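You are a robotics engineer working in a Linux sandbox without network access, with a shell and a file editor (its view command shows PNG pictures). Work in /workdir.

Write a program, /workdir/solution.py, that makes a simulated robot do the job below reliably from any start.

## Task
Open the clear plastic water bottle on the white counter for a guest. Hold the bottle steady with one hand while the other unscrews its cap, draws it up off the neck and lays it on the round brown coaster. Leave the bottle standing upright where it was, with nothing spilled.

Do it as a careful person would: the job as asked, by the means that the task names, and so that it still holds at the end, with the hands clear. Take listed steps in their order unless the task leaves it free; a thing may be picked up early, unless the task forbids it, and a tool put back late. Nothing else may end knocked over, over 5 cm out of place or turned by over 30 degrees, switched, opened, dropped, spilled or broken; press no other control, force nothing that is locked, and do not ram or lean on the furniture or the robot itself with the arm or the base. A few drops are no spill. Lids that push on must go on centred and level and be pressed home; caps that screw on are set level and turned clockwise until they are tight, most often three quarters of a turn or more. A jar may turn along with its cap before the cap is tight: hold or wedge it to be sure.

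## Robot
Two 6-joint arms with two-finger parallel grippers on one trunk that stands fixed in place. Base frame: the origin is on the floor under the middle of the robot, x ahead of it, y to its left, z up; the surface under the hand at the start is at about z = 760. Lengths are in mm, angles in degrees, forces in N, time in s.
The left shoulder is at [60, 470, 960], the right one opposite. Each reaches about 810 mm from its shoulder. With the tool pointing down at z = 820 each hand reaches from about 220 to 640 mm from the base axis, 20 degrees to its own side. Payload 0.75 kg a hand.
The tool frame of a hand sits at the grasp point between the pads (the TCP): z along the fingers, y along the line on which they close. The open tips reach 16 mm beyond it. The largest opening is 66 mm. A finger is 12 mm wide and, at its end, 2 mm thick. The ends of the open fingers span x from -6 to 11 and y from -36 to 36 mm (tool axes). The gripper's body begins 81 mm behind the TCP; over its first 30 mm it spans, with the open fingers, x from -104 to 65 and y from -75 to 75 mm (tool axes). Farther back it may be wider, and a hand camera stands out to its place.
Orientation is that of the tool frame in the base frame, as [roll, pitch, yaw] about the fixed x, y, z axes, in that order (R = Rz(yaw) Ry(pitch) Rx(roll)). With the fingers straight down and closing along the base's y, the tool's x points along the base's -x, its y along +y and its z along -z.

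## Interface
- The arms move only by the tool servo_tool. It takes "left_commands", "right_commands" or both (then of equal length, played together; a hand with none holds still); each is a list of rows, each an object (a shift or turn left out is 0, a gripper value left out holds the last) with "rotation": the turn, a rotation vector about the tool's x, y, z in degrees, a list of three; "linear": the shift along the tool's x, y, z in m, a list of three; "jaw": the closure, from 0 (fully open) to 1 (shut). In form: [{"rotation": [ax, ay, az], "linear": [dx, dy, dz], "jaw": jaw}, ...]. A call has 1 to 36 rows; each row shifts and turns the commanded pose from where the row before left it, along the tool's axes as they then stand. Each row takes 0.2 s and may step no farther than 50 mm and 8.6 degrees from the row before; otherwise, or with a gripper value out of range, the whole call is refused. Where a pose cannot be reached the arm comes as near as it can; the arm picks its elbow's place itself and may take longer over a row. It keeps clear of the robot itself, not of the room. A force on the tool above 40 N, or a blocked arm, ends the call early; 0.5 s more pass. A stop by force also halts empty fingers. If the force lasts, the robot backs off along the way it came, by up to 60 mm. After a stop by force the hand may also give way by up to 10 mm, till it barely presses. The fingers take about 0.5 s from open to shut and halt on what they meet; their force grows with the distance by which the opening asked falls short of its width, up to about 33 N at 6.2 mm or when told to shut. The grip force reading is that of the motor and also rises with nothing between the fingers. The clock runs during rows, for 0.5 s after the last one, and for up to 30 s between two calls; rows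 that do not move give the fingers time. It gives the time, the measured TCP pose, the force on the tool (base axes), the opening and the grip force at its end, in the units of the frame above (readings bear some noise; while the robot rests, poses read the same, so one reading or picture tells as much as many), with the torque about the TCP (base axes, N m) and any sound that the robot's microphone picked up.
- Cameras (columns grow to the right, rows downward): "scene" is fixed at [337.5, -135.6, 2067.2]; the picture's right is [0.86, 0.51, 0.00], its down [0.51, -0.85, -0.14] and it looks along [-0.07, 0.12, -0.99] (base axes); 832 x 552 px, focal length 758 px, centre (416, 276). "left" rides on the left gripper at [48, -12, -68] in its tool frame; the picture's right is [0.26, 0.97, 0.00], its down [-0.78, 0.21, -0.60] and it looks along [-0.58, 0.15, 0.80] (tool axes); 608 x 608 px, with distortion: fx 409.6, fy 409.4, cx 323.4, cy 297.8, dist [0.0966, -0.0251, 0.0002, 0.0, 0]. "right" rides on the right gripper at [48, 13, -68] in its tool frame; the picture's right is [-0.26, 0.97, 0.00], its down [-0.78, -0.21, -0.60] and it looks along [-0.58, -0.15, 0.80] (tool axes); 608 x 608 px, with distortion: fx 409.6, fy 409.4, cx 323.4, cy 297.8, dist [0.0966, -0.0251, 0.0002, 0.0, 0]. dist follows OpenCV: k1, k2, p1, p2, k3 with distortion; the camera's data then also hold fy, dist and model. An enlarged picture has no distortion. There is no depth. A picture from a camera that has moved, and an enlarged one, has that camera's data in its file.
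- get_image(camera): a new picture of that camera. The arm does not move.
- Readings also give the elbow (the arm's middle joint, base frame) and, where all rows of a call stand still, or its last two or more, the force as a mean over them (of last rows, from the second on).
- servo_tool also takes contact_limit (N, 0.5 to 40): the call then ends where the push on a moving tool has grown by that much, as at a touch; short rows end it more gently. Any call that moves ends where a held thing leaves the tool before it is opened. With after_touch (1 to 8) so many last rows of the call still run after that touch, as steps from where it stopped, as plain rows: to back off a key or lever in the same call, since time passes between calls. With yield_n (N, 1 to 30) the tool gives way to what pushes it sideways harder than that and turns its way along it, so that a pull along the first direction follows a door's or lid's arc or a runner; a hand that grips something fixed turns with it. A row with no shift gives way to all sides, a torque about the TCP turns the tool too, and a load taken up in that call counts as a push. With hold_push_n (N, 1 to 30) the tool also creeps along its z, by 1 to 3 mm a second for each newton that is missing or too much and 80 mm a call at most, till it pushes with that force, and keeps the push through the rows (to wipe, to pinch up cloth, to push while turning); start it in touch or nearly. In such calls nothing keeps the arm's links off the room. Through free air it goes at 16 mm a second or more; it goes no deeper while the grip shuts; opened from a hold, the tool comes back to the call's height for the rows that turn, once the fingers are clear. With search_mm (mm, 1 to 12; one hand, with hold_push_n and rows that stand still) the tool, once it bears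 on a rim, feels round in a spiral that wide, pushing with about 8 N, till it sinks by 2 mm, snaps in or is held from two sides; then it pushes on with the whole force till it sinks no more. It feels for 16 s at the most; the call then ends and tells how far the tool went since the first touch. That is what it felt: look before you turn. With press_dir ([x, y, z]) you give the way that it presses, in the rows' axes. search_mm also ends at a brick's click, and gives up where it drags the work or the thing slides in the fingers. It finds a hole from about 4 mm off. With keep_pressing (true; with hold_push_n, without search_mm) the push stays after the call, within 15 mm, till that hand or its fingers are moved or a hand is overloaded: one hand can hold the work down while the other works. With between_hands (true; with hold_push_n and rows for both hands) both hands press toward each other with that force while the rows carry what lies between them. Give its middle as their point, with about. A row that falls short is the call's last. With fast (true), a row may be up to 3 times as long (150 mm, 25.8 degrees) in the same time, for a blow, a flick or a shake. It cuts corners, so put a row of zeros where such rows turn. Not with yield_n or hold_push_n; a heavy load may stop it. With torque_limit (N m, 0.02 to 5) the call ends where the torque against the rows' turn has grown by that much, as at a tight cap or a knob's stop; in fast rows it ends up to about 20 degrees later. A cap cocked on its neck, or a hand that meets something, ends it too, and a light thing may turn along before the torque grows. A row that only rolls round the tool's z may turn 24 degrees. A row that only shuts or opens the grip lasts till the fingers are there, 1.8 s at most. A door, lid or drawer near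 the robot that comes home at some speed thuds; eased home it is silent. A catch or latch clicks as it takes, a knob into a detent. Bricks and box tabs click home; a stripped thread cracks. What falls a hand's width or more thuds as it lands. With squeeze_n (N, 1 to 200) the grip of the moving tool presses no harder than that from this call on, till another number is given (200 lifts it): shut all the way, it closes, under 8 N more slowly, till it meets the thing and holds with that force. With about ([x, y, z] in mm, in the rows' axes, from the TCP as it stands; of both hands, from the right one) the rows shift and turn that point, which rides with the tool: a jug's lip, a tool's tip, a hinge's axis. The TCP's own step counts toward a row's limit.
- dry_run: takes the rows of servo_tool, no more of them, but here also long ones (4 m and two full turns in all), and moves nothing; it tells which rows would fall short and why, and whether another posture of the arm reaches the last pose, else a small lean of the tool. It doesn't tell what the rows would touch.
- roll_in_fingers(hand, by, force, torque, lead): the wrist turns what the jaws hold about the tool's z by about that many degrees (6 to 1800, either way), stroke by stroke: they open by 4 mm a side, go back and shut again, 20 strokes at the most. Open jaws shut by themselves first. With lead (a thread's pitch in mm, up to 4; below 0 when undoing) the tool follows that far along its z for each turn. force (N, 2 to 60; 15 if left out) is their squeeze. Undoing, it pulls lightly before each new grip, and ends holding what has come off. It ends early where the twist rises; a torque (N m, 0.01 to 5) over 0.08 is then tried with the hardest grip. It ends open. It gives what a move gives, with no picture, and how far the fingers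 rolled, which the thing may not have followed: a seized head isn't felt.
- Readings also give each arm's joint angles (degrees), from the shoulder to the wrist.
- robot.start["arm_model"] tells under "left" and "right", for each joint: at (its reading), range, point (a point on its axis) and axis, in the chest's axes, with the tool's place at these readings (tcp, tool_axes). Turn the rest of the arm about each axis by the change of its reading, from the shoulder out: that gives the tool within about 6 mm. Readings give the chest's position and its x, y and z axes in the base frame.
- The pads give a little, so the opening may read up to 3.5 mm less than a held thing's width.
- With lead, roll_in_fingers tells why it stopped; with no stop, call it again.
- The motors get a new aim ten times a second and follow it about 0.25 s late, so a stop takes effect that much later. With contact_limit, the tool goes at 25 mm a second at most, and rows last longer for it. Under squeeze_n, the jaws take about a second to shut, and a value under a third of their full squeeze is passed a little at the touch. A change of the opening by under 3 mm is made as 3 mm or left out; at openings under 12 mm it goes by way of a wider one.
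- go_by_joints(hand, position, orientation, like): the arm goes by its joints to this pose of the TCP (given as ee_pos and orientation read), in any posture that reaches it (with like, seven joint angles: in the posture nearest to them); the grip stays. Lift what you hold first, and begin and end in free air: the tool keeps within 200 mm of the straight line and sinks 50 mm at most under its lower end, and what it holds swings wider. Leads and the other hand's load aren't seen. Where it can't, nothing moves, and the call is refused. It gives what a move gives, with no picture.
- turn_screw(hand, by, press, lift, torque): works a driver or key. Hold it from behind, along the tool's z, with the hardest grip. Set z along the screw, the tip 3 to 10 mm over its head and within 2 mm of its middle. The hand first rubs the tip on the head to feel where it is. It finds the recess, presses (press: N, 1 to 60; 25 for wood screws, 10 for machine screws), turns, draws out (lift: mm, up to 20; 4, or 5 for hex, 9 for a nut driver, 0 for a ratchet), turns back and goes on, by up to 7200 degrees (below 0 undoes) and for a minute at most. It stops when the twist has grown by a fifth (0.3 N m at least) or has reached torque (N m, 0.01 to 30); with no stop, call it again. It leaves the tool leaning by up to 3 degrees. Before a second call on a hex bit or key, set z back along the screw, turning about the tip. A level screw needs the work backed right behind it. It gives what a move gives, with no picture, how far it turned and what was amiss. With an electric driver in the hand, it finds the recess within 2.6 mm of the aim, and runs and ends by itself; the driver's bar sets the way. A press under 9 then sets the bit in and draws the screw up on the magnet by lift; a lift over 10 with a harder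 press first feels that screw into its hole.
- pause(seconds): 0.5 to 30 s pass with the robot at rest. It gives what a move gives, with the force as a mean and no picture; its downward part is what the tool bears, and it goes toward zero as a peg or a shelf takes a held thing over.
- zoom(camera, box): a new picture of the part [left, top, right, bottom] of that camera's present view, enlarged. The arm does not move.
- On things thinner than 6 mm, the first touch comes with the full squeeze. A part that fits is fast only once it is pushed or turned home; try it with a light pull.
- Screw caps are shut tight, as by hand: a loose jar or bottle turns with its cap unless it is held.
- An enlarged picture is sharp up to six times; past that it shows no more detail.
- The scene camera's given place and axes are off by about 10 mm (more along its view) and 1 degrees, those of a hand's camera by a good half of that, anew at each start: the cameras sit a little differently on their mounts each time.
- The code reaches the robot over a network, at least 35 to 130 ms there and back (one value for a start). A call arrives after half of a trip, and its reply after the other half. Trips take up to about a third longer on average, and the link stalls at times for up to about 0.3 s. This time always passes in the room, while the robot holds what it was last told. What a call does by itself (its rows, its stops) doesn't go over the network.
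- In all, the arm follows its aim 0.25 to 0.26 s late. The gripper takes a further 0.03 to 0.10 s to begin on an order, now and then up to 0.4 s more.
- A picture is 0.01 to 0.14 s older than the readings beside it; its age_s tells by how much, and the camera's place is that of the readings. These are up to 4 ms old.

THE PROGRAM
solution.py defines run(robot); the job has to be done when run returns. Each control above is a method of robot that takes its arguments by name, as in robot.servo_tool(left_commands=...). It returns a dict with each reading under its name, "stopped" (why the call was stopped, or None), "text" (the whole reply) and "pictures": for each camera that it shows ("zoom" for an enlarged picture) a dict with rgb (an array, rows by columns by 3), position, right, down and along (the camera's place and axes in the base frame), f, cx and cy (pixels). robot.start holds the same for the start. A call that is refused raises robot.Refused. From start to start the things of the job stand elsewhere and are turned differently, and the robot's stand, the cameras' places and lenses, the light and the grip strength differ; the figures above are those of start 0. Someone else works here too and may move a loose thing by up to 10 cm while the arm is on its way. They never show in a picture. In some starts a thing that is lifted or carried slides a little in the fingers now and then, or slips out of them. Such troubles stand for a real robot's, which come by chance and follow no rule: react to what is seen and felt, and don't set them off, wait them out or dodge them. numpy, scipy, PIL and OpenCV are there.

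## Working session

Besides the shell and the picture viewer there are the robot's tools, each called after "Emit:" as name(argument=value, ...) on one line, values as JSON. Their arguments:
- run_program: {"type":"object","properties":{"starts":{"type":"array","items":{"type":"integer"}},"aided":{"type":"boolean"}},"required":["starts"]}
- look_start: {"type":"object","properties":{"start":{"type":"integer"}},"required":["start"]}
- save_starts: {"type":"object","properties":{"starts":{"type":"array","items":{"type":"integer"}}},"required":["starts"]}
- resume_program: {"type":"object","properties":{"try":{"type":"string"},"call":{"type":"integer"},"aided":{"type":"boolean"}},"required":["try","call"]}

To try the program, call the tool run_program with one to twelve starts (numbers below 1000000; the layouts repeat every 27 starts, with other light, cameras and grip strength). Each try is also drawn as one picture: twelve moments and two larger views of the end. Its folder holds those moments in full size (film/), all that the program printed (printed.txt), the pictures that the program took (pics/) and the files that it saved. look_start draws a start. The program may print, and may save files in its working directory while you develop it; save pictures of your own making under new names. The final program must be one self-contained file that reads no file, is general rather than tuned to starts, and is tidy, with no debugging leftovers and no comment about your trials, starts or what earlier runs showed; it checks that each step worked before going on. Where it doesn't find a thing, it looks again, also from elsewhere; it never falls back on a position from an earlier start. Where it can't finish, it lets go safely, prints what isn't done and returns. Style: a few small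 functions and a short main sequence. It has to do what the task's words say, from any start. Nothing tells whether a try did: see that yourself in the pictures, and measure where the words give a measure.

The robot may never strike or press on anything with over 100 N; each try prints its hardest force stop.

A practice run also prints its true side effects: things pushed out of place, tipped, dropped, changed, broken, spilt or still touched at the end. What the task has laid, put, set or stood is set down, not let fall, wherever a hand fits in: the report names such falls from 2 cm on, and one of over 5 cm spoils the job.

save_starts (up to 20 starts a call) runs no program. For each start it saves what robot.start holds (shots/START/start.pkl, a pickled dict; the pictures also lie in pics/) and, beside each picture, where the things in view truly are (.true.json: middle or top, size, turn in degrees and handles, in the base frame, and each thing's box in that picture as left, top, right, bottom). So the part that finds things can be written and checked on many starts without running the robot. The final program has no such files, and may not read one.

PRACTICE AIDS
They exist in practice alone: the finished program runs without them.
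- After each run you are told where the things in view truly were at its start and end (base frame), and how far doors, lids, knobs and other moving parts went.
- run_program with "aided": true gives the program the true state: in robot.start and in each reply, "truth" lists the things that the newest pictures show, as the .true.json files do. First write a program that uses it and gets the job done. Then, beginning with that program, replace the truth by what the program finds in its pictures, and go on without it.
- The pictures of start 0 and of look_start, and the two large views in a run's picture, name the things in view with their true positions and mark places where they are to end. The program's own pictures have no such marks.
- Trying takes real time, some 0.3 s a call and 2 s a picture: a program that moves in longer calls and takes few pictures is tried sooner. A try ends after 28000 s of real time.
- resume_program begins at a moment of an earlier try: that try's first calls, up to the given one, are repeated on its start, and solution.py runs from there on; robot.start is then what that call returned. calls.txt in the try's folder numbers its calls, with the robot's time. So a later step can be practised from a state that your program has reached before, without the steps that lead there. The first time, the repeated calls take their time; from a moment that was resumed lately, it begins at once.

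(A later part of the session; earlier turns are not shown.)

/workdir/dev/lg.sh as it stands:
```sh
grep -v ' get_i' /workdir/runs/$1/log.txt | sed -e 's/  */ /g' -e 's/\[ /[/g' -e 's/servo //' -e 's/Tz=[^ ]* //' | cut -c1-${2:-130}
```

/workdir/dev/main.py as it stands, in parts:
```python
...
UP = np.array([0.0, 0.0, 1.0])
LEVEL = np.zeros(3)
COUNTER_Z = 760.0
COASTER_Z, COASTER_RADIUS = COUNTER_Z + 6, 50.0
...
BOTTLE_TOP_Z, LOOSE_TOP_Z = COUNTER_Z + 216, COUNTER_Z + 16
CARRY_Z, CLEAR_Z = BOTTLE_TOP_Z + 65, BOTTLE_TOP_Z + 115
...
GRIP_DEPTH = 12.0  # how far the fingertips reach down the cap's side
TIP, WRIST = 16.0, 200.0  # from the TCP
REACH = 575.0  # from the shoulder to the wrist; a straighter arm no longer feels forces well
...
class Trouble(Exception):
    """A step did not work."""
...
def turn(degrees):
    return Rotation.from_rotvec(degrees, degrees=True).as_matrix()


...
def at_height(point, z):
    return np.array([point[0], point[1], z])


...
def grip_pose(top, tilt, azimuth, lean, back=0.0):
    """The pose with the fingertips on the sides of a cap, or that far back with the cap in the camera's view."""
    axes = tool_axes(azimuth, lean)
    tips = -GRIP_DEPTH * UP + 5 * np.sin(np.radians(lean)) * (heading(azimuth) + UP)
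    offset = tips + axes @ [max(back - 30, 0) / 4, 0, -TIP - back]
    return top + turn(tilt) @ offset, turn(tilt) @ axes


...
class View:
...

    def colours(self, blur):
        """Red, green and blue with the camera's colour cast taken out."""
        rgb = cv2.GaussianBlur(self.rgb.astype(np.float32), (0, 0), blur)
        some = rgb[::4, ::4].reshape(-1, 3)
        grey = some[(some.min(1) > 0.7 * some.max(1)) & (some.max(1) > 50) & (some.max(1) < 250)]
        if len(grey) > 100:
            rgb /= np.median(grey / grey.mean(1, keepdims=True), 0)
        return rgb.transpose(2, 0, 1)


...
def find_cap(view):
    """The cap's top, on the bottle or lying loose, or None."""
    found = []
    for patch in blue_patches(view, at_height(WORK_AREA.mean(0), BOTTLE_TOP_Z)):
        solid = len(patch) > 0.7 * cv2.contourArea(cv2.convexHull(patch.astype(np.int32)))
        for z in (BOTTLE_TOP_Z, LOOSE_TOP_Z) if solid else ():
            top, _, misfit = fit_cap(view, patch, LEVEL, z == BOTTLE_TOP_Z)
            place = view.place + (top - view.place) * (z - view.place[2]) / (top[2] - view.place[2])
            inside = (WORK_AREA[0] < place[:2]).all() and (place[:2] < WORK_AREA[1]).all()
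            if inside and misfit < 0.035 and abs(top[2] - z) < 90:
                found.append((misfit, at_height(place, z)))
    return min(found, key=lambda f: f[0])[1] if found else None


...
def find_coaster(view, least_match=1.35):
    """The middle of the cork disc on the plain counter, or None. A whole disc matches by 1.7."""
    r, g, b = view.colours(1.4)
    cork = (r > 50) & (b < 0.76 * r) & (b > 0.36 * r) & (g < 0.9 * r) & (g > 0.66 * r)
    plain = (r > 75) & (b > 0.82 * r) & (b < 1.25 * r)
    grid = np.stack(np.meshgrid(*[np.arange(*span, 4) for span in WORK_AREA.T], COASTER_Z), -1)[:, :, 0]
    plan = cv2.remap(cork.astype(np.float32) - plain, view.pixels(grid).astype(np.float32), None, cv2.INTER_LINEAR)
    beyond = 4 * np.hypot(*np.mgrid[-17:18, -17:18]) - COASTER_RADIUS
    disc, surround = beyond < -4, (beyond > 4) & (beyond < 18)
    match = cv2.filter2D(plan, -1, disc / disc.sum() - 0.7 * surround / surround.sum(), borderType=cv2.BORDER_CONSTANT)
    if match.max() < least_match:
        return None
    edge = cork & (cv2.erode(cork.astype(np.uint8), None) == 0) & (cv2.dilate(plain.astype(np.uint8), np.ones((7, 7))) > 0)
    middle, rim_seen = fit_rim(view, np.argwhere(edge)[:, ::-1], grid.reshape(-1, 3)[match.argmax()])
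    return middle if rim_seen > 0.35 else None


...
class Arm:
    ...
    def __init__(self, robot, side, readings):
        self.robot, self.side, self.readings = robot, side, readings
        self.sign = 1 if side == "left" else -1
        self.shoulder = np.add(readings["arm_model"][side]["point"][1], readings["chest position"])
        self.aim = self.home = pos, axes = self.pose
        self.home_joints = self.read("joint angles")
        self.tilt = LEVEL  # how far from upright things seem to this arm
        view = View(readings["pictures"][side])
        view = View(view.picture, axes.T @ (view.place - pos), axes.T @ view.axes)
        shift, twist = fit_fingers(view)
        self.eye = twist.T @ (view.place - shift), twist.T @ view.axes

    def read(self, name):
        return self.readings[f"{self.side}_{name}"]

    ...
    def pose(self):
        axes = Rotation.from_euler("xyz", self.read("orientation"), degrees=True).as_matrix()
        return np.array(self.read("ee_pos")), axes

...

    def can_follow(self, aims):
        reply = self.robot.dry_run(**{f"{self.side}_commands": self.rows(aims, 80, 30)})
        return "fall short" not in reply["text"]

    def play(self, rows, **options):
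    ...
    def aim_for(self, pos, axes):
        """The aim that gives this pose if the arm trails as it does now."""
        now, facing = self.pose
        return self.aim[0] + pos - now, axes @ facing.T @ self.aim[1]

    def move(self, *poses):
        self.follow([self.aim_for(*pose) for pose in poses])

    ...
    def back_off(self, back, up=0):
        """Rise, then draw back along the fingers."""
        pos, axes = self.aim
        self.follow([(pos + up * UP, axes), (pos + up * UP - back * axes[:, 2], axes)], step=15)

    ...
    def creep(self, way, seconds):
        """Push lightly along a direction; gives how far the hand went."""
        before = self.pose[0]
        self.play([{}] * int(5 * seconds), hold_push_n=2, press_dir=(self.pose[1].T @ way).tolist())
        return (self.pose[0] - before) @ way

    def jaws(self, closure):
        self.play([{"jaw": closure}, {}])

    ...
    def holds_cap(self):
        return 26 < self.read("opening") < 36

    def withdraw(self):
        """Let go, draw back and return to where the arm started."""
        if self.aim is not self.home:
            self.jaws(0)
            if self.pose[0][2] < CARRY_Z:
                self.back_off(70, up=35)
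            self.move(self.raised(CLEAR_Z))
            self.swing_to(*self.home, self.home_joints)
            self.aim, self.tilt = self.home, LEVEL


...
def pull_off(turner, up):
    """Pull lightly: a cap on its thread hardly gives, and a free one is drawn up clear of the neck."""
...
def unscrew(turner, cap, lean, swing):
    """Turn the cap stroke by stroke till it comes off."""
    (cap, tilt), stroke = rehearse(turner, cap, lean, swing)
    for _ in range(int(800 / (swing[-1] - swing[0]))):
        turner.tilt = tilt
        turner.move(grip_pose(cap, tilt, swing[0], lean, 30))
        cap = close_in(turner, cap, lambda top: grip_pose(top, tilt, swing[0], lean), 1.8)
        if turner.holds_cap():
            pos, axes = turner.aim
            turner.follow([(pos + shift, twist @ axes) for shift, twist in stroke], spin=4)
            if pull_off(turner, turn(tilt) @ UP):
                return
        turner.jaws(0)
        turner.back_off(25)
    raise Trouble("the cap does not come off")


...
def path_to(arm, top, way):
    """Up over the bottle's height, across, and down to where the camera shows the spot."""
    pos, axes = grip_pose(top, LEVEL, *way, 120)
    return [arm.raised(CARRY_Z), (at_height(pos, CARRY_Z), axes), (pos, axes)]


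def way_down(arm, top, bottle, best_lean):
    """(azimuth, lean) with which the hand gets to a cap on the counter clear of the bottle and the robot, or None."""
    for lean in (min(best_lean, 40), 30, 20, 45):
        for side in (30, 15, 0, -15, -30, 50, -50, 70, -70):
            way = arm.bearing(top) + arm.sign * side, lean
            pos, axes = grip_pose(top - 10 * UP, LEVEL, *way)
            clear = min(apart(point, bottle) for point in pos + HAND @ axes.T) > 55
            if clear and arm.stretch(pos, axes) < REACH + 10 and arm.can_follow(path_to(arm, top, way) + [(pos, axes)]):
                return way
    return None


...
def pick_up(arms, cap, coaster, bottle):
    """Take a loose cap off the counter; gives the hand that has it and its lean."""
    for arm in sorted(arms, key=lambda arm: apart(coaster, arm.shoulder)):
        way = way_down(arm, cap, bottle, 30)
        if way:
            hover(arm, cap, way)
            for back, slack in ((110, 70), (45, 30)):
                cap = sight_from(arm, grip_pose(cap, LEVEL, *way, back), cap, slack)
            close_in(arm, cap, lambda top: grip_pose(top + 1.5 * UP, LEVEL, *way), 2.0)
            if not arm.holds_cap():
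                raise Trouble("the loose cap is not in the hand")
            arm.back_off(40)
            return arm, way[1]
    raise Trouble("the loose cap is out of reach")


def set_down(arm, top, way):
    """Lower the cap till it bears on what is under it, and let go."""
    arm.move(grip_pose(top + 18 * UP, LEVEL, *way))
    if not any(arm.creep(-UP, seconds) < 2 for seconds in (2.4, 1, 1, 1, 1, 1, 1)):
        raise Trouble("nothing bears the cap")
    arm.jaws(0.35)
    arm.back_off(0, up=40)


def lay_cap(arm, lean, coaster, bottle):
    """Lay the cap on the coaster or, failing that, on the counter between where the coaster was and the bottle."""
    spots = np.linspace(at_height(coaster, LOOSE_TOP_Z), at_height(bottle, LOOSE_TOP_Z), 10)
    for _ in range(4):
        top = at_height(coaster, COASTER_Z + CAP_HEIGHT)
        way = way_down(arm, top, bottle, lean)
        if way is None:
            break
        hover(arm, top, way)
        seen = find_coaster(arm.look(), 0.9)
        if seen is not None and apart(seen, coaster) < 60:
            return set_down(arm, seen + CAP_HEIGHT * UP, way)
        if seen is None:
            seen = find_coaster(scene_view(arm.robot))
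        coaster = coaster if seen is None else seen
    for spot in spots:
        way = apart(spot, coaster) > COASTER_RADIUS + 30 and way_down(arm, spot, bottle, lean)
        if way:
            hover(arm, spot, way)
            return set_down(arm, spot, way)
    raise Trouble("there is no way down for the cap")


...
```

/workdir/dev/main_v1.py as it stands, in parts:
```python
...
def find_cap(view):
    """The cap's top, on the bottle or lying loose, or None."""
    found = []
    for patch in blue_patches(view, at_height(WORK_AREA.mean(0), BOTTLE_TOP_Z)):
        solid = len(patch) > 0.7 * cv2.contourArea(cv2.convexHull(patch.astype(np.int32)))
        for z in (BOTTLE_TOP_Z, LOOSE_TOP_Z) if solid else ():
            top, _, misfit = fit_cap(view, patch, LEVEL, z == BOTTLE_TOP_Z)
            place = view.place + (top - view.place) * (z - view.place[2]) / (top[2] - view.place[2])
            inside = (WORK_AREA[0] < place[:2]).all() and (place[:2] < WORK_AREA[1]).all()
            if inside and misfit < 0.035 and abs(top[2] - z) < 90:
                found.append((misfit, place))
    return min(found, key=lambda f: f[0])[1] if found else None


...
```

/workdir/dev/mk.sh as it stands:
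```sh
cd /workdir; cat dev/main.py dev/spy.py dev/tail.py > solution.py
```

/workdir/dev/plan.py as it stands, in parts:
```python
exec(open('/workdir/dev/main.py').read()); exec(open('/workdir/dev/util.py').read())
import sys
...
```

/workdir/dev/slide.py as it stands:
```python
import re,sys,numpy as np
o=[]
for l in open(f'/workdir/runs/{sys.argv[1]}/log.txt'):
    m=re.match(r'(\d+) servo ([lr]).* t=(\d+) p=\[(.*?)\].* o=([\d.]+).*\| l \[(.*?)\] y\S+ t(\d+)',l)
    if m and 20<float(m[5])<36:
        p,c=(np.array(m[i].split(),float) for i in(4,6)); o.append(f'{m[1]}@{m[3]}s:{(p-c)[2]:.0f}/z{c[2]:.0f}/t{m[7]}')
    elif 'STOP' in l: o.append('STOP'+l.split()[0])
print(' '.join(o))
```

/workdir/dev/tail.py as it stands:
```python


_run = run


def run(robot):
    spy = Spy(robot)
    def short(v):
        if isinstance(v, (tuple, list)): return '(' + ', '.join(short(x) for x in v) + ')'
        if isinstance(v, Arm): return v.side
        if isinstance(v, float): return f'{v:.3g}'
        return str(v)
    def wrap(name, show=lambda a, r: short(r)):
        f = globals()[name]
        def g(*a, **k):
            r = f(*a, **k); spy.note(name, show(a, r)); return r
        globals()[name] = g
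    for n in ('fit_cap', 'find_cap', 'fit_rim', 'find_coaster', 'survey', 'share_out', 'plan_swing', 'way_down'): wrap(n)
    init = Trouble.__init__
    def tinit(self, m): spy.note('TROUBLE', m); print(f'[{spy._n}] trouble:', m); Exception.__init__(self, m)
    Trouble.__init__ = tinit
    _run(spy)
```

View /workdir/runs/014_start18/film.png

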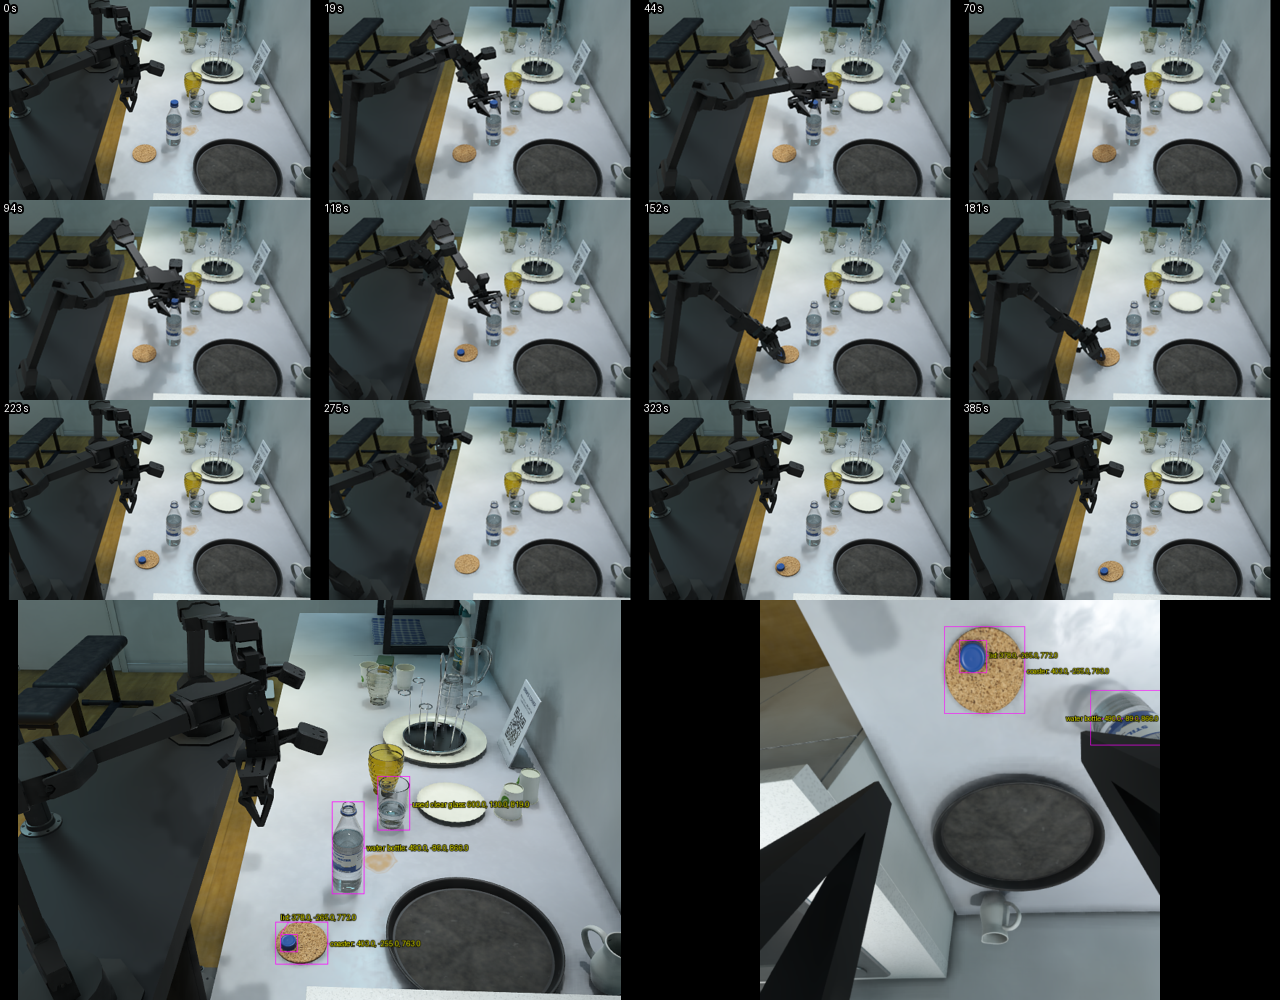

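```bash
cd /workdir && sh dev/lg.sh 014_start21 135 | sed -n '1,/dry_r/p' | awk '/fit_cap/{c++; if(c%2==0) next} {print}' | cut -c1-128
```

```text
2 zoom scene | w [311 126 866] y-129 t0 | l [311 126 970] y-129 t0 4.98 times; it has an f, cx and cy of its own
 # fit_cap ([338.9 114.8 929. ], [-0.2 -1.8 0. ], 0.00322)
 # find_cap [298.1 133.1 976. ]
 # fit_rim ([362.6 -46. 732.9], 1)
 # find_coaster [362.6 -46. 732.9]
 # survey ([298.1 133.1 976. ], [362.6 -46. 732.9])
 # share_out (left, right)
3 go_by left t=4 p=[248.3 251.9 1087.9] F=[9 -7 1] o=65.9 g=0.0 | w [311 126 866] y-129 t0 | l [311 126 970] y-129 t0 
 # plan_swing (40, [33.5 51. 68.5 86. 103.5])
4 rx21 t=9 p=[257.7 26.1 1056.5] F=[-5 -14 -4] o=65.9 g=0.0 | w [311 126 866] y-129 t0 | l [311 126 970] y-129 t0 
 # fit_cap ([315.1 142. 975.8], [0.7 -0.4 0. ], 0.0039)
6 lx2 t=10 p=[272.1 236.1 1089.9] F=[-6 7 -3] o=65.9 g=0.0 | w [311 126 866] y-129 t0 | l [311 126 970] y-129 t0 
 # plan_swing (40, [42.4 54.9 67.4 79.9 92.4])
7 rx1 t=11 p=[268.8 43.3 1063.8] F=[-6 -15 -7] o=65.9 g=0.0 | w [311 126 866] y-129 t0 | l [311 126 970] y-129 t0 
 # fit_cap ([313. 139.2 976.5], [1.6 -0.7 0. ], 0.00363)
9 lx1 t=12 p=[273.4 230.5 1090.9] F=[-7 7 -3] o=65.9 g=0.0 | w [311 126 866] y-129 t0 | l [311 126 970] y-129 t0 
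10 lx5 t=13 p=[280.2 221. 976.9] F=[3 1 8] o=65.9 g=0.1 | w [311 126 866] y-129 t0 | l [311 126 970] y-129 t0 
 # fit_cap ([307.5 113.4 963.3], [1. 0.5 0. ], 0.0022)
12 lx11 t=16 p=[287.8 158.8 910.8] F=[-4 7 7] o=65.9 g=0.0 | w [311 126 866] y-129 t0 | l [311 126 970] y-129 t0 
13 lx1 t=17 p=[291. 151.5 908.1] F=[-3 5 -2] o=65.9 g=0.1 | w [311 126 866] y-129 t0 | l [311 126 970] y-129 t0 
 # fit_cap ([306.4 113.1 965.8], [2.2 1.1 0. ], 0.00399)
15 lx5 t=18 p=[305.1 115.2 916.4] F=[-4 7 3] o=65.9 g=0.0 | w [311 126 866] y-129 t0 | l [311 126 970] y-129 t0 
 # fit_cap ([308.2 113.4 966.9], [4.6 1.8 0. ], 0.00394)
17 lx6 t=20 p=[306.2 117.2 917.8] F=[-4 7 5] o=65.9 g=0.2 | w [311 126 866] y-129 t0 | l [311 126 970] y-129 t0 
 # fit_cap ([308.4 113.9 967.1], [5.2 2.6 0. ], 0.00344)
19 lx2 jaw=1.00 t=22 p=[307.2 116.5 918.6] F=[-3 5 2] o=42.9 g=32.1 | w [310 125 867] y-129 t0 | l [310 125 970] y-129 t0 
 # plan_swing (40, [37.4 52.4 67.4 82.4 97.4])
20 rx6 t=23 p=[267.8 99.8 1024.2] F=[-3 -21 -5] o=65.9 g=0.0 | w [310 125 867] y-129 t0 | l [310 125 970] y-129 t0 
 # fit_cap ([309.1 135.4 976.2], [3.6 -3.5 0. ], 0.00676)
22 rx2 t=25 p=[286. 117.6 998.7] F=[-5 -19 -2] o=65.9 g=0.2 | w [311 125 867] y-129 t0 | l [310 125 970] y-129 t0 
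 # fit_cap ([307.8 133.2 977.1], [4.1 -4.7 0. ], 0.00521)
24 rx3 t=26 p=[292.2 117.7 978.4] F=[6 24 1] o=65.9 g=0.2 | w [311 125 867] y-129 t0 | l [310 124 970] y-129 t0 
 # fit_cap ([306.9 132.2 978.7], [4.1 -2.3 0. ], 0.0047)
26 rx3 t=28 p=[297.8 114. 978.3] F=[7 23 1] o=65.9 g=0.1 | w [311 125 867] y-129 t0 | l [310 124 970] y-129 t0 
 # fit_cap ([308.5 131.9 979.2], [3.7 -1.2 0. ], 0.00497)
28 rx3 t=29 p=[302.6 110.4 987.4] F=[-6 -8 -6] o=65.9 g=0.1 | w [311 125 867] y-129 t0 | l [310 124 970] y-129 t0 
 # fit_cap ([311.1 137. 987.8], [0.7 -0.1 0. ], 0.0337)
30 rx3 t=30 p=[310.4 110.2 999.7] F=[-12 -18 -3] o=65.9 g=0.0 | w [311 125 867] y-129 t0 | l [311 124 970] y-129 t0 
 # fit_cap ([309.9 129.3 977.4], [2.8 -0.1 0. ], 0.00401)
32 rx10 t=33 p=[286.6 114.2 1000. ] F=[-4 -21 -4] o=65.9 g=0.1 | w [311 125 867] y-129 t0 | l [311 124 970] y-129 t0 
33 rx4 t=34 p=[299.5 127.1 979.9] F=[-6 -20 -1] o=65.9 g=0.0 | w [311 125 867] y-129 t0 | l [311 124 970] y-129 t0 
 # fit_cap ([306.9 131.5 977.8], [4.9 -4.5 0. ], 0.00514)
35 rx2 jaw=1.00 t=36 p=[301.1 128.4 980.5] F=[-5 -23 1] o=30.7 g=32.1 | w [311 125 867] y-130 t0 | l [311 125 970] y-130 t0 
36 rx16 t=40 p=[306.8 121.9 980.6] F=[-12 -17 0] o=30.7 g=32.3 | w [307 123 867] y-130 t0 | l [307 122 971] y-68 t0 
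37 rx15 hold_push_n=2 t=43 p=[305.9 118.7 982.4] F=[-4 -6 -6] o=30.7 g=32.2 | w [305 123 868] y-131 t2 | l [306 118 972] y-68 t2
38 rx2 jaw=0.00 t=44 p=[306.5 119.7 986.4] F=[-6 -8 -6] o=65.6 g=0.1 | w [306 124 867] y-131 t2 | l [309 121 971] y-68 t2 
39 rx3 t=46 p=[309.8 106.6 997.3] F=[11 22 1] o=65.6 g=0.0 | w [306 124 867] y-131 t2 | l [309 121 971] y-68 t2 
40 rx10 t=48 p=[283.2 108.4 1021.4] F=[-4 -20 -3] o=65.6 g=0.0 | w [306 124 867] y-131 t2 | l [309 121 971] y-68 t2 
41 rx6 t=50 p=[300.2 126.4 979.6] F=[-6 -20 -1] o=65.6 g=0.0 | w [307 124 867] y-131 t2 | l [309 121 971] y-68 t2 
 # fit_cap ([305.1 127.9 978.9], [5.9 -4.1 0. ], 0.00533)
43 rx6 t=52 p=[297.9 122.6 982.3] F=[-8 -20 -1] o=65.6 g=0.1 | w [307 124 867] y-131 t2 | l [309 121 971] y-68 t2 
 # fit_cap ([305.2 128.2 979.2], [6.1 -3.9 0. ], 0.00483)
45 rx2 jaw=1.00 t=53 p=[298.8 124.6 982.7] F=[-3 -1 3] o=30.4 g=32.0 | w [307 124 867] y-131 t2 | l [309 122 971] y-68 t2 
46 rx16 t=57 p=[306.7 117. 982.8] F=[-11 -14 -1] o=30.4 g=31.9 | w [305 123 867] y-132 t3 | l [307 119 972] y-5 t3 
47 rx15 hold_push_n=2 t=60 p=[306. 113.6 983.7] F=[-7 -9 -11] o=30.4 g=31.4 | w [302 124 868] y-132 t5 | l [306 115 973] y-4 t5 
48 rx2 jaw=0.00 t=62 p=[306.4 114.3 985.9] F=[-5 -7 -7] o=65.9 g=0.0 | w [304 126 868] y-132 t5 | l [310 118 973] y-3 t5 
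49 rx3 t=63 p=[309.9 101.7 1000.2] F=[12 22 0] o=65.9 g=0.0 | w [304 126 868] y-132 t5 | l [310 118 973] y-3 t5 
50 rx11 t=66 p=[281.8 105. 1022.3] F=[-3 -20 -5] o=65.9 g=0.1 | w [305 126 868] y-132 t5 | l [310 118 973] y-3 t5 
51 rx6 t=68 p=[297.5 122.7 981.5] F=[-6 -21 -2] o=65.9 g=0.1 | w [305 126 868] y-132 t5 | l [311 118 973] y-3 t5 
 # fit_cap ([306.9 125.5 980.2], [8.1 -1.4 0. ], 0.00448)
53 rx6 t=70 p=[300.9 120.9 982.5] F=[-5 -18 0] o=65.9 g=0.0 | w [305 126 868] y-132 t5 | l [311 119 973] y-3 t5 
 # fit_cap ([307.2 125.8 980.2], [8. -0.7 0. ], 0.00463)
55 rx2 jaw=1.00 t=71 p=[301.4 122. 982.7] F=[-8 -22 1] o=31.4 g=32.2 | w [305 126 868] y-132 t5 | l [311 119 973] y-3 t5 
56 rx16 t=75 p=[308. 115.2 983.6] F=[-12 -14 -3] o=31.0 g=31.2 | w [303 125 868] y-132 t6 | l [308 116 973] y61 t6 
57 rx15 hold_push_n=2 t=78 p=[307.3 113.3 983.6] F=[-12 -16 -11] o=30.7 g=30.2 | w [301 126 869] y-133 t8 | l [307 113 973] y61 
58 rx2 jaw=0.00 t=79 p=[307.8 113.6 987.2] F=[-7 -10 -6] o=65.6 g=0.2 | w [304 128 869] y-132 t8 | l [312 116 973] y61 t8 
59 rx3 t=81 p=[311.9 98.8 997.9] F=[11 20 0] o=65.6 g=0.1 | w [304 128 869] y-132 t8 | l [312 116 973] y62 t8 
60 rx11 t=83 p=[283.7 103.8 1021.9] F=[-4 -20 -4] o=65.6 g=0.0 | w [304 128 869] y-132 t8 | l [312 117 973] y62 t8 
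61 rx6 t=85 p=[299.7 120.8 983.6] F=[-6 -21 -1] o=65.6 g=0.1 | w [304 128 869] y-132 t7 | l [312 117 973] y62 t8 
 # fit_cap ([309. 124.1 981. ], [9.2 1.8 0. ], 0.00502)
63 rx6 t=87 p=[303.3 119.5 983.1] F=[-6 -20 0] o=65.6 g=0.2 | w [304 128 869] y-132 t7 | l [312 117 973] y62 t7 
 # fit_cap ([309.1 124. 980.9], [9.5 1.4 0. ], 0.00421)
65 rx2 jaw=1.00 t=89 p=[303.3 120.2 983.2] F=[-2 -9 1] o=31.0 g=31.7 | w [304 128 869] y-132 t8 | l [313 117 973] y62 t8 
66 rx16 t=92 p=[309.7 114.1 984.3] F=[-12 -13 -5] o=30.7 g=30.8 | w [303 127 869] y-133 t8 | l [310 114 974] y126 t8 
67 rx15 hold_push_n=2 t=96 p=[309. 113.2 984.2] F=[-11 -11 -8] o=30.4 g=29.9 | w [302 127 869] y-133 t8 | l [309 113 974] y126 t
68 rx2 jaw=0.00 t=97 p=[310.5 111.8 985.1] F=[-8 -13 -5] o=65.9 g=0.1 | w [303 128 869] y-132 t8 | l [312 116 974] y127 t8 
69 rx3 t=98 p=[313.8 98.2 991.5] F=[12 21 0] o=65.9 g=0.0 | w [303 128 869] y-132 t8 | l [313 116 974] y127 t8 
70 rx11 t=101 p=[286. 101.8 1024.6] F=[-3 -20 -4] o=65.9 g=0.1 | w [304 128 869] y-132 t8 | l [313 116 974] y127 t8 
71 rx6 t=103 p=[301.2 118.3 983.5] F=[-6 -19 -2] o=65.9 g=0.1 | w [304 128 869] y-132 t8 | l [313 116 974] y127 t8 
 # fit_cap ([309.4 123.1 981.8], [10. 1.8 0. ], 0.00404)
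73 rx6 t=105 p=[304.4 118.8 984.9] F=[-6 -19 -2] o=65.9 g=0.0 | w [304 128 869] y-132 t8 | l [313 116 974] y127 t8 
 # fit_cap ([309.6 123.5 981.6], [10.4 1. 0. ], 0.00443)
75 rx2 jaw=1.00 t=107 p=[304.4 120. 984.9] F=[-6 -22 1] o=31.7 g=31.6 | w [304 129 869] y-132 t9 | l [313 116 974] y127 t8 
76 rx16 t=110 p=[313.6 111.9 991.8] F=[-11 -17 -1] o=31.7 g=31.9 | w [304 129 869] y-132 t9 | l [314 112 982] y-170 t9 
77 rx15 hold_push_n=2 t=114 p=[311.2 109. 1011.4] F=[-6 -9 -7] o=31.7 g=31.8 | w [304 129 869] y-132 t8 | l [311 108 1001] y-170
78 rx7 hold_push_n=2 t=116 p=[310.8 108.6 1026.5] F=[-5 -8 -8] o=31.7 g=31.4 | w [304 129 869] y-132 t8 | l [311 107 1016] y-170
79 dry_r rx10 | w [304 129 869] y-132 t8 | l [311 107 1016] y-170 t10 right hand would fall short: row 2 (row 2: the arm is stre
```

```bash
cd /workdir && cat > dev/ed.py <<'E'
s=open('/workdir/dev/main.py').read()
def rep(a,b):
    global s
    assert s.count(a)==1,(s.count(a),a)
    s=s.replace(a,b)
def between(a,b,new):
    global s
    i=s.index(a); j=s.index(b,i) if b else len(s)
    s=s[:i]+new+s[j:]
def save():
    import os
    open('/workdir/dev/main.py','w').write(s); os.system('sh /workdir/dev/mk.sh; cd /workdir; python3 -c "import solution"')
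E
python3 - <<'E'
exec(open('/workdir/dev/ed.py').read())
rep('''    def can_follow(self, aims):
        reply = self.robot.dry_run(**{f"{self.side}_commands": self.rows(aims, 80, 30)})
        return "fall short" not in reply["text"]
''','''    def can_move(self, *poses):
        rows = self.rows([self.aim_for(*pose) for pose in poses], 80, 30)
        return "fall short" not in self.robot.dry_run(**{f"{self.side}_commands": rows})["text"]
''')
rep('arm.can_follow(path_to(arm, top, way) + [(pos, axes)])','arm.can_move(*path_to(arm, top, way), (pos, axes))')
rep('''    def colours(self, blur):''','''    def slide(self, point, z):
        """The point at height z on the line of sight to this one."""
        return at_height(self.place + (point - self.place) * (z - self.place[2]) / (point[2] - self.place[2]), z)

    def colours(self, blur):''')
rep('''            place = view.place + (top - view.place) * (z - view.place[2]) / (top[2] - view.place[2])
''','''            place = view.slide(top, z)
''')
rep('found.append((misfit, at_height(place, z)))','found.append((misfit, place))')
rep('''    return middle if rim_seen > 0.35 else None
''','''    if rim_seen < 0.35:
        return None
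    return middle if view.place[2] < CARRY_Z else view.slide(middle, COASTER_Z)  # from afar its size tells too little
''')
rep('''        self.tilt = LEVEL  # how far from upright things seem to this arm
''','''        self.tilt = LEVEL  # how far from upright things seem to this arm
        self.turned = 0  # how far it has turned the cap
''')
rep('''    def jaws(self, closure):''','''    def lower(self):
        """Sink till what the hand holds bears on something."""
        seconds = 2.4
        while self.creep(-UP, seconds) > 2:
            seconds = 1
            if self.pose[0][2] < COUNTER_Z - 10:
                raise Trouble("nothing bears the cap")

    def jaws(self, closure):''')
rep('''        """Let go, draw back and return to where the arm started."""
        if self.aim is not self.home:
            self.jaws(0)
''','''        """Let go, draw back and return to where the arm started."""
        if self.aim is not self.home:
            if self.holds_cap():
                self.lower()
            self.jaws(0)
''')
rep('''            if pull_off(turner, turn(tilt) @ UP):
''','''            turner.turned += swing[-1] - swing[0]
            if turner.turned > LEAST_TURN and pull_off(turner, turn(tilt) @ UP):
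''')
rep('''TIP, WRIST =''','''LEAST_TURN = 245.0  # the thread is longer than this, and a pull on it would only lift the bottle
TIP, WRIST =''')
rep('grip_pose(top + 1.5 * UP, LEVEL, *way), 2.0)','grip_pose(top + 2.5 * UP, LEVEL, *way), 2.0)')
rep('            arm.back_off(40)\n','            arm.back_off(0, up=50)\n')
between('def set_down','def lay_cap','''def set_down(arm, top, way):
    arm.move(grip_pose(at_height(top, max(top[2], LOOSE_TOP_Z) + 25), LEVEL, *way))
    arm.lower()
    arm.jaws(0.35)
    arm.back_off(0, up=45)


''')
save()
E
```

```text
(no output)
```

Emit:
run_program(starts=[2,4,17,14,13,16,19,21,24,18,11,23], aided=true)

```text
start 2: the program ran to its end; ended at 145 s after 95 calls; force stops 0; side effects: none; picture: runs/015_start2/film.png
truly, at the start (base frame, mm): water bottle middle [372.0, 156.0, 866.0], turned -178.0 degrees; coaster middle [420.0, -250.0, 763.0], turned 165.0 degrees; lid middle [372.0, 156.0, 970.0], turned -178.0 degrees; amber glass middle [590.0, 370.0, 821.0], turned 20.0 degrees; used clear glass middle [600.0, 230.0, 819.0], turned 0.0 degrees
truly, at the end (base frame, mm): water bottle middle [372.0, 152.0, 866.0], turned -178.0 degrees; coaster middle [421.0, -249.0, 763.0], turned 165.0 degrees; amber glass middle [590.0, 370.0, 821.0], turned 20.0 degrees; lid middle [411.0, -252.0, 772.0], turned 32.0 degrees; used clear glass middle [600.0, 230.0, 819.0], turned 0.0 degrees
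truly, parts that move: top right drawer unit drawer slides from 0 (shut) to 455 (open) mm: 0 at the start, 0 to 0 on the way, 0 at the end
Done: the bottle is open and its cap lies on the coaster.

start 4: the program ran to its end; ended at 140 s after 111 calls; force stops 0; side effects: none; picture: runs/015_start4/film.png
truly, at the start (base frame, mm): water bottle middle [573.0, 3.0, 866.0], turned 75.0 degrees; coaster middle [626.0, -141.0, 763.0], turned -96.0 degrees; lid middle [573.0, 3.0, 970.0], turned 75.0 degrees
truly, at the end (base frame, mm): water bottle middle [571.0, -8.0, 866.0], turned 76.0 degrees; coaster middle [627.0, -141.0, 763.0], turned -96.0 degrees; lid middle [601.0, -141.0, 772.0], turned -65.0 degrees
truly, parts that move: top right drawer unit drawer slides from 0 (shut) to 455 (open) mm: 0 at the start, 0 to 0 on the way, 0 at the end
[101] trouble: the right arm was stopped (stopped in row 5 (right hand): the held thing left the tool; the commanded pose is now the measured one)
Done: the bottle is open and its cap lies on the coaster.

start 17: the program ran to its end; ended at 152 s after 108 calls; force stops 0; side effects: none; picture: runs/015_start17/film.png
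truly, at the start (base frame, mm): water bottle middle [316.0, 182.0, 866.0], turned -99.0 degrees; coaster middle [438.0, 124.0, 763.0], turned -107.0 degrees; lid middle [316.0, 182.0, 970.0], turned -99.0 degrees; used clear glass middle [262.0, 516.0, 819.0], turned 45.0 degrees
truly, at the end (base frame, mm): water bottle middle [315.0, 178.0, 866.0], turned -99.0 degrees; coaster middle [439.0, 124.0, 763.0], turned -107.0 degrees; used clear glass middle [262.0, 516.0, 819.0], turned 45.0 degrees
truly, parts that move: top right drawer unit drawer slides from 0 (shut) to 455 (open) mm: 0 at the start, 0 to 0 on the way, 0 at the end; second right drawer unit drawer slides from 0 (shut) to 455 (open) mm: 0 at the start, 0 to 0 on the way, 0 at the end
Done: the bottle is open and its cap lies on the coaster.

start 14: the program ran to its end; ended at 195 s after 180 calls; force stops 0; side effects: none; picture: runs/015_start14/film.png
truly, at the start (base frame, mm): water bottle middle [415.0, 138.0, 866.0], turned 43.0 degrees; coaster middle [282.0, -269.0, 763.0], turned 101.0 degrees; lid middle [415.0, 138.0, 970.0], turned 43.0 degrees; amber glass middle [540.0, 320.0, 821.0], turned 20.0 degrees; used clear glass middle [550.0, 180.0, 819.0], turned 0.0 degrees
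truly, at the end (base frame, mm): water bottle middle [412.0, 135.0, 866.0], turned 46.0 degrees; coaster middle [282.0, -269.0, 763.0], turned 101.0 degrees; lid middle [273.0, -265.0, 772.0], turned -1.0 degrees; amber glass middle [540.0, 320.0, 821.0], turned 20.0 degrees; used clear glass middle [550.0, 180.0, 819.0], turned 0.0 degrees
truly, parts that move: top right drawer unit drawer slides from 0 (shut) to 455 (open) mm: 0 at the start, 0 to 0 on the way, 0 at the end
Done: the bottle is open and its cap lies on the coaster.

start 13: the program ran to its end; ended at 197 s after 157 calls; force stops 0; side effects: none; picture: runs/015_start13/film.png
truly, at the start (base frame, mm): water bottle middle [340.0, 103.0, 866.0], turned 64.0 degrees; coaster middle [277.0, -113.0, 763.0], turned 16.0 degrees; lid middle [340.0, 103.0, 970.0], turned 64.0 degrees; amber glass middle [540.0, 320.0, 821.0], turned 20.0 degrees; used clear glass middle [550.0, 180.0, 819.0], turned 0.0 degrees
truly, at the end (base frame, mm): water bottle middle [335.0, 98.0, 866.0], turned 68.0 degrees; coaster middle [270.0, -112.0, 763.0], turned 16.0 degrees; lid middle [270.0, -101.0, 772.0], turned -85.0 degrees; amber glass middle [540.0, 320.0, 821.0], turned 20.0 degrees; used clear glass middle [550.0, 180.0, 819.0], turned 0.0 degrees
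truly, parts that move: top right drawer unit drawer slides from 0 (shut) to 455 (open) mm: 0 at the start, 0 to 0 on the way, 0 at the end; second right drawer unit drawer slides from 0 (shut) to 455 (open) mm: 0 at the start, 0 to 0 on the way, 0 at the end
[121] trouble: the right hand does not settle at its grip
Done: the bottle is open and its cap lies on the coaster.

start 16: the program ran to its end; ended at 130 s after 86 calls; force stops 0; side effects: none; picture: runs/015_start16/film.png
truly, at the start (base frame, mm): water bottle middle [412.0, 68.0, 866.0], turned -66.0 degrees; coaster middle [307.0, -259.0, 763.0], turned 178.0 degrees; lid middle [412.0, 68.0, 970.0], turned -66.0 degrees; amber glass middle [590.0, 270.0, 821.0], turned 20.0 degrees; used clear glass middle [600.0, 130.0, 819.0], turned 0.0 degrees
truly, at the end (base frame, mm): water bottle middle [410.0, 62.0, 866.0], turned -67.0 degrees; coaster middle [308.0, -258.0, 763.0], turned 178.0 degrees; lid middle [299.0, -264.0, 772.0], turned 148.0 degrees; amber glass middle [590.0, 270.0, 821.0], turned 20.0 degrees; used clear glass middle [600.0, 130.0, 819.0], turned 0.0 degrees
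truly, parts that move: top right drawer unit drawer slides from 0 (shut) to 455 (open) mm: 0 at the start, 0 to 0 on the way, 0 at the end; second right drawer unit drawer slides from 0 (shut) to 455 (open) mm: 0 at the start, 0 to 0 on the way, 0 at the end
Done: the bottle is open and its cap lies on the coaster.

start 19: the program ran to its end; ended at 145 s after 102 calls; force stops 0; side effects: none; picture: runs/015_start19/film.png
truly, at the start (base frame, mm): water bottle middle [393.0, 139.0, 866.0], turned -136.0 degrees; coaster middle [456.0, -200.0, 763.0], turned -95.0 degrees; lid middle [393.0, 139.0, 970.0], turned -136.0 degrees; amber glass middle [590.0, 320.0, 821.0], turned 20.0 degrees; used clear glass middle [600.0, 180.0, 819.0], turned 0.0 degrees
truly, at the end (base frame, mm): water bottle middle [390.0, 135.0, 866.0], turned -136.0 degrees; coaster middle [455.0, -201.0, 763.0], turned -95.0 degrees; lid middle [450.0, -202.0, 772.0], turned 102.0 degrees; amber glass middle [590.0, 320.0, 821.0], turned 20.0 degrees; used clear glass middle [600.0, 180.0, 819.0], turned 0.0 degrees
truly, parts that move: top right drawer unit drawer slides from 0 (shut) to 455 (open) mm: 0 at the start, 0 to 0 on the way, 0 at the end; second right drawer unit drawer slides from 0 (shut) to 455 (open) mm: 0 at the start, 0 to 0 on the way, 0 at the end
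Done: the bottle is open and its cap lies on the coaster.

start 21: the program ran to its end; ended at 132 s after 91 calls; force stops 0; side effects: none; picture: runs/015_start21/film.png
truly, at the start (base frame, mm): water bottle middle [311.0, 126.0, 866.0], turned -129.0 degrees; coaster middle [350.0, -39.0, 763.0], turned -58.0 degrees; lid middle [311.0, 126.0, 970.0], turned -129.0 degrees; amber glass middle [540.0, 320.0, 821.0], turned 20.0 degrees; used clear glass middle [550.0, 180.0, 819.0], turned 0.0 degrees; paper plate middle [710.0, 260.0, 768.0], turned 0.0 degrees
truly, at the end (base frame, mm): water bottle middle [302.0, 125.0, 866.0], turned -131.0 degrees; coaster middle [350.0, -39.0, 763.0], turned -58.0 degrees; amber glass middle [540.0, 320.0, 821.0], turned 20.0 degrees; used clear glass middle [550.0, 180.0, 819.0], turned 0.0 degrees; paper plate middle [710.0, 260.0, 768.0], turned 0.0 degrees
Done: the bottle is open and its cap lies on the coaster.

start 24: the program ran to its end; ended at 121 s after 87 calls; force stops 0; side effects: none; picture: runs/015_start24/film.png
truly, at the start (base frame, mm): water bottle middle [470.0, -34.0, 866.0], turned 129.0 degrees; coaster middle [408.0, -356.0, 763.0], turned 54.0 degrees; lid middle [470.0, -34.0, 970.0], turned 129.0 degrees; used clear glass middle [600.0, 130.0, 819.0], turned 0.0 degrees
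truly, at the end (base frame, mm): water bottle middle [471.0, -36.0, 866.0], turned 132.0 degrees; coaster middle [406.0, -357.0, 763.0], turned 55.0 degrees; lid middle [415.0, -355.0, 772.0], turned -45.0 degrees; used clear glass middle [600.0, 130.0, 819.0], turned 0.0 degrees
truly, parts that move: top right drawer unit drawer slides from 0 (shut) to 455 (open) mm: 0 at the start, 0 to 0 on the way, 0 at the end; second right drawer unit drawer slides from 0 (shut) to 455 (open) mm: 0 at the start, 0 to 0 on the way, 0 at the end
Done: the bottle is open and its cap lies on the coaster.

start 18: the program ran to its end; ended at 123 s after 88 calls; force stops 0; side effects: none; picture: runs/015_start18/film.png
truly, at the start (base frame, mm): water bottle middle [490.0, -88.0, 866.0], turned -37.0 degrees; coaster middle [370.0, -163.0, 763.0], turned 13.0 degrees; lid middle [490.0, -88.0, 970.0], turned -37.0 degrees; used clear glass middle [600.0, 130.0, 819.0], turned 0.0 degrees
truly, at the end (base frame, mm): water bottle middle [491.0, -88.0, 866.0], turned -36.0 degrees; coaster middle [371.0, -162.0, 763.0], turned 13.0 degrees; lid middle [359.0, -170.0, 772.0], turned 175.0 degrees; used clear glass middle [600.0, 130.0, 819.0], turned 0.0 degrees
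truly, parts that move: top right drawer unit drawer slides from 0 (shut) to 455 (open) mm: 0 at the start, 0 to 0 on the way, 0 at the end
Done: the bottle is open and its cap lies on the coaster.

start 11: the program ran to its end; ended at 126 s after 83 calls; force stops 0; side effects: none; picture: runs/015_start11/film.png
truly, at the start (base frame, mm): water bottle middle [325.0, -21.0, 866.0], turned 45.0 degrees; coaster middle [474.0, -348.0, 763.0], turned -131.0 degrees; lid middle [325.0, -21.0, 970.0], turned 45.0 degrees; used clear glass middle [600.0, 130.0, 819.0], turned 0.0 degrees
truly, at the end (base frame, mm): water bottle middle [323.0, -24.0, 866.0], turned 46.0 degrees; coaster middle [472.0, -351.0, 763.0], turned -131.0 degrees; used clear glass middle [600.0, 130.0, 819.0], turned 0.0 degrees; lid middle [474.0, -352.0, 772.0], turned -109.0 degrees
Done: the bottle is open and its cap lies on the coaster.

start 23: the program ran to its end; ended at 138 s after 93 calls; force stops 0; side effects: none; picture: runs/015_start23/film.png
truly, at the start (base frame, mm): water bottle middle [388.0, -39.0, 866.0], turned 171.0 degrees; coaster middle [316.0, -212.0, 763.0], turned 75.0 degrees; lid middle [388.0, -39.0, 970.0], turned 171.0 degrees; used clear glass middle [600.0, 130.0, 819.0], turned 0.0 degrees
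truly, at the end (base frame, mm): water bottle middle [386.0, -42.0, 866.0], turned 172.0 degrees; coaster middle [313.0, -208.0, 763.0], turned 75.0 degrees; lid middle [313.0, -209.0, 772.0], turned 63.0 degrees; used clear glass middle [600.0, 130.0, 819.0], turned 0.0 degrees; amber glass middle [590.0, 270.0, 821.0], turned 20.0 degrees
truly, parts that move: top right drawer unit drawer slides from 0 (shut) to 455 (open) mm: 0 at the start, 0 to 0 on the way, 0 at the end
Done: the bottle is open and its cap lies on the coaster.
```

```bash
cd /workdir && for s in 17 21 4; do echo "== $s"; sh dev/lg.sh 015_start$s 150 | grep -v fit_ | sed -n '/way_down/,$p' | grep -v ' lx\|go_by'; done; python3 dev/slide.py 015_start4
```

```text
== 17
 # way_down (57.8, 40)
88 rx8 t=122 p=[384.5 49.8 1034.4] F=[13 21 2] o=30.6 g=32.4 | w [316 178 867] y-99 t1 | l [384 56 1025] y168 t18 
89 rx7 t=124 p=[383.8 37.5 883.6] F=[2 4 5] o=30.6 g=32.5 | w [316 178 867] y-99 t1 | l [380 47 874] y170 t17 
 # find_coaster [443. 116.6 764.6]
91 rx5 t=126 p=[436.3 108. 797.9] F=[-17 -23 4] o=30.6 g=32.6 | w [316 178 867] y-99 t1 | l [432 117 788] y169 t19 
92 rx12 hold_push_n=2 t=128 p=[438.4 110. 786.8] F=[-13 -19 8] o=30.6 g=33.2 | w [316 178 867] y-99 t1 | l [434 119 777] y169 t18 
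93 rx5 hold_push_n=2 t=130 p=[439.1 110.9 786.7] F=[-12 -16 9] o=30.6 g=32.8 | w [316 178 867] y-99 t1 | l [434 120 777] y169 t18 
94 rx2 jaw=0.35 t=133 p=[440.4 111.1 787.1] F=[7 11 0] o=42.6 g=0.0 | w [316 178 867] y-99 t1 | l [435 118 772] y171 t0 
95 rx5 t=134 p=[434.1 103.2 789.3] F=[-1 -4 -8] o=42.6 g=0.0 | w [316 178 867] y-99 t1 | l [433 114 772] y171 t0 
96 rx2 jaw=0.00 t=136 p=[434.6 103.8 792. ] F=[4 7 -8] o=65.5 g=0.1 | w [316 178 867] y-99 t1 | l [433 114 772] y171 t0 
97 rx8 t=138 p=[412.5 70.4 887.7] F=[14 22 -3] o=65.5 g=0.0 | w [316 178 867] y-99 t1 | l [433 114 772] y171 t0 
98 rx9 t=140 p=[412.6 73.8 1112. ] F=[-12 -18 -9] o=65.5 g=0.0 | w [316 178 867] y-99 t1 | l [433 114 772] y171 t0 
105 zoom scene | w [315 178 866] y-99 t0 4.97 times; it has an f, cx and cy of its own
 # find_cap None
106 zoom scene | w [315 178 866] y-99 t0 4.97 times; it has an f, cx and cy of its own
 # find_cap None
107 zoom scene | w [315 178 866] y-99 t0 4.98 times; it has an f, cx and cy of its own
 # find_cap None
 # find_coaster None
 # find_cap [435.8 117.5 776. ]
 # find_coaster [438.5 130. 766. ]
 # survey ([435.8 117.5 776. ], [438.5 130. 766. ])
== 21
 # way_down (27.7, 40)
74 rx13 t=104 p=[247.4 -75.2 1054.4] F=[4 15 2] o=30.7 g=32.0 | w [305 123 867] y-131 t2 | l [256 -81 1042] y114 t3 
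75 rx8 t=106 p=[248.6 -81. 874. ] F=[-1 3 6] o=30.7 g=32.2 | w [305 124 867] y-131 t2 | l [260 -83 864] y113 t3 
 # find_coaster [339.1 -32.6 762. ]
77 rx5 t=108 p=[331.7 -39.7 800.5] F=[-7 -10 4] o=30.7 g=32.4 | w [305 124 867] y-131 t2 | l [344 -42 790] y114 t4 
78 rx12 hold_push_n=2 t=111 p=[333.8 -38.3 783. ] F=[-6 -10 10] o=30.7 g=31.8 | w [305 124 867] y-131 t2 | l [346 -40 773] y114 t4 
79 rx5 hold_push_n=2 t=112 p=[334.2 -37.6 783. ] F=[-5 -7 8] o=30.7 g=32.0 | w [305 124 867] y-131 t2 | l [346 -39 773] y114 t3 
80 rx2 jaw=0.35 t=114 p=[334.6 -37.2 783.4] F=[-1 -1 2] o=42.6 g=0.1 | w [306 124 867] y-131 t2 | l [347 -39 772] y114 t0 
81 rx5 t=116 p=[330.9 -40.4 807.9] F=[3 6 -10] o=42.6 g=0.0 | w [306 124 867] y-131 t2 | l [346 -40 772] y114 t0 
82 rx2 jaw=0.00 t=117 p=[330. -41.7 807.5] F=[2 4 -8] o=65.6 g=0.1 | w [306 124 867] y-131 t2 | l [346 -40 772] y114 t0 
83 rx8 t=119 p=[294.8 -57.7 901.5] F=[6 13 -6] o=65.6 g=0.0 | w [306 124 867] y-131 t2 | l [346 -40 772] y114 t0 
84 rx8 t=122 p=[292.7 -56.2 1084.9] F=[1 0 -8] o=65.6 g=0.0 | w [306 124 867] y-131 t2 | l [346 -40 772] y114 t0 
91 zoom scene | w [302 125 866] y-131 t0 4.97 times; it has an f, cx and cy of its own
 # find_cap [337.1 -34.4 776. ]
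 # find_coaster [337.9 -30.1 766. ]
 # survey ([337.1 -34.4 776. ], [337.9 -30.1 766. ])
== 4
 # way_down (-0.189, 40)
98 rx12 t=120 p=[536.5 -140.1 1052. ] F=[-6 -7 -6] o=30.5 g=32.9 | w [571 -4 867] y76 t2 | l [539 -136 1043] y-65 t17 
99 rx8 t=122 p=[535.5 -135.7 878.2] F=[2 1 5] o=30.5 g=33.4 | w [571 -4 867] y76 t2 | l [537 -127 865] y-64 t19 
 # find_coaster [622.8 -149.2 759.6]
101 rx5 t=124 p=[611.6 -151.4 798.3] F=[-10 -7 1] o=0.0 g=26.0 | w [571 -4 867] y76 t2 | l [601 -141 772] y-65 t0 STOP stopped in row 5 (right hand): 
 # TROUBLE the right arm was stopped (stopped in row 5 (right hand): the held thing left the tool; the commanded pose is now the measured one)
102 rx2 jaw=0.00 t=126 p=[611.6 -150.6 798.1] F=[8 7 -1] o=65.8 g=0.1 | w [571 -4 867] y76 t2 | l [601 -141 772] y-65 t0 
103 rx8 t=128 p=[568.9 -151.8 874.9] F=[15 12 -7] o=65.8 g=0.0 | w [571 -4 867] y76 t2 | l [601 -141 772] y-65 t0 
104 rx9 t=130 p=[563.6 -151.3 1103.2] F=[-12 -10 -8] o=65.8 g=0.0 | w [571 -4 867] y76 t2 | l [601 -141 772] y-65 t0 
111 zoom scene | w [571 -8 866] y76 t0 | l [601 -141 772] y-65 t0 5.01 times; it has an f, cx and cy of its own
 # find_cap [613.3 -138.3 776. ]
 # find_coaster [637.6 -139.1 766. ]
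 # survey ([613.3 -138.3 776. ], [637.6 -139.1 766. ])
35@31s:9/z970/t0 36@34s:17/z971/t0 44@44s:8/z971/t0 45@47s:17/z971/t1 53@56s:9/z971/t1 54@59s:17/z972/t1 64@70s:8/z972/t1 65@73s:16/z972/t1 73@82s:8/z972/t2 74@85s:16/z973/t2 82@94s:7/z973/t2 83@97s:15/z973/t2 93@108s:10/z973/t2 94@111s:18/z980/t2 95@115s:18/z1003/t3 96@117s:18/z1018/t3 98@120s:9/z1043/t17 99@122s:13/z865/t19 STOP101
```

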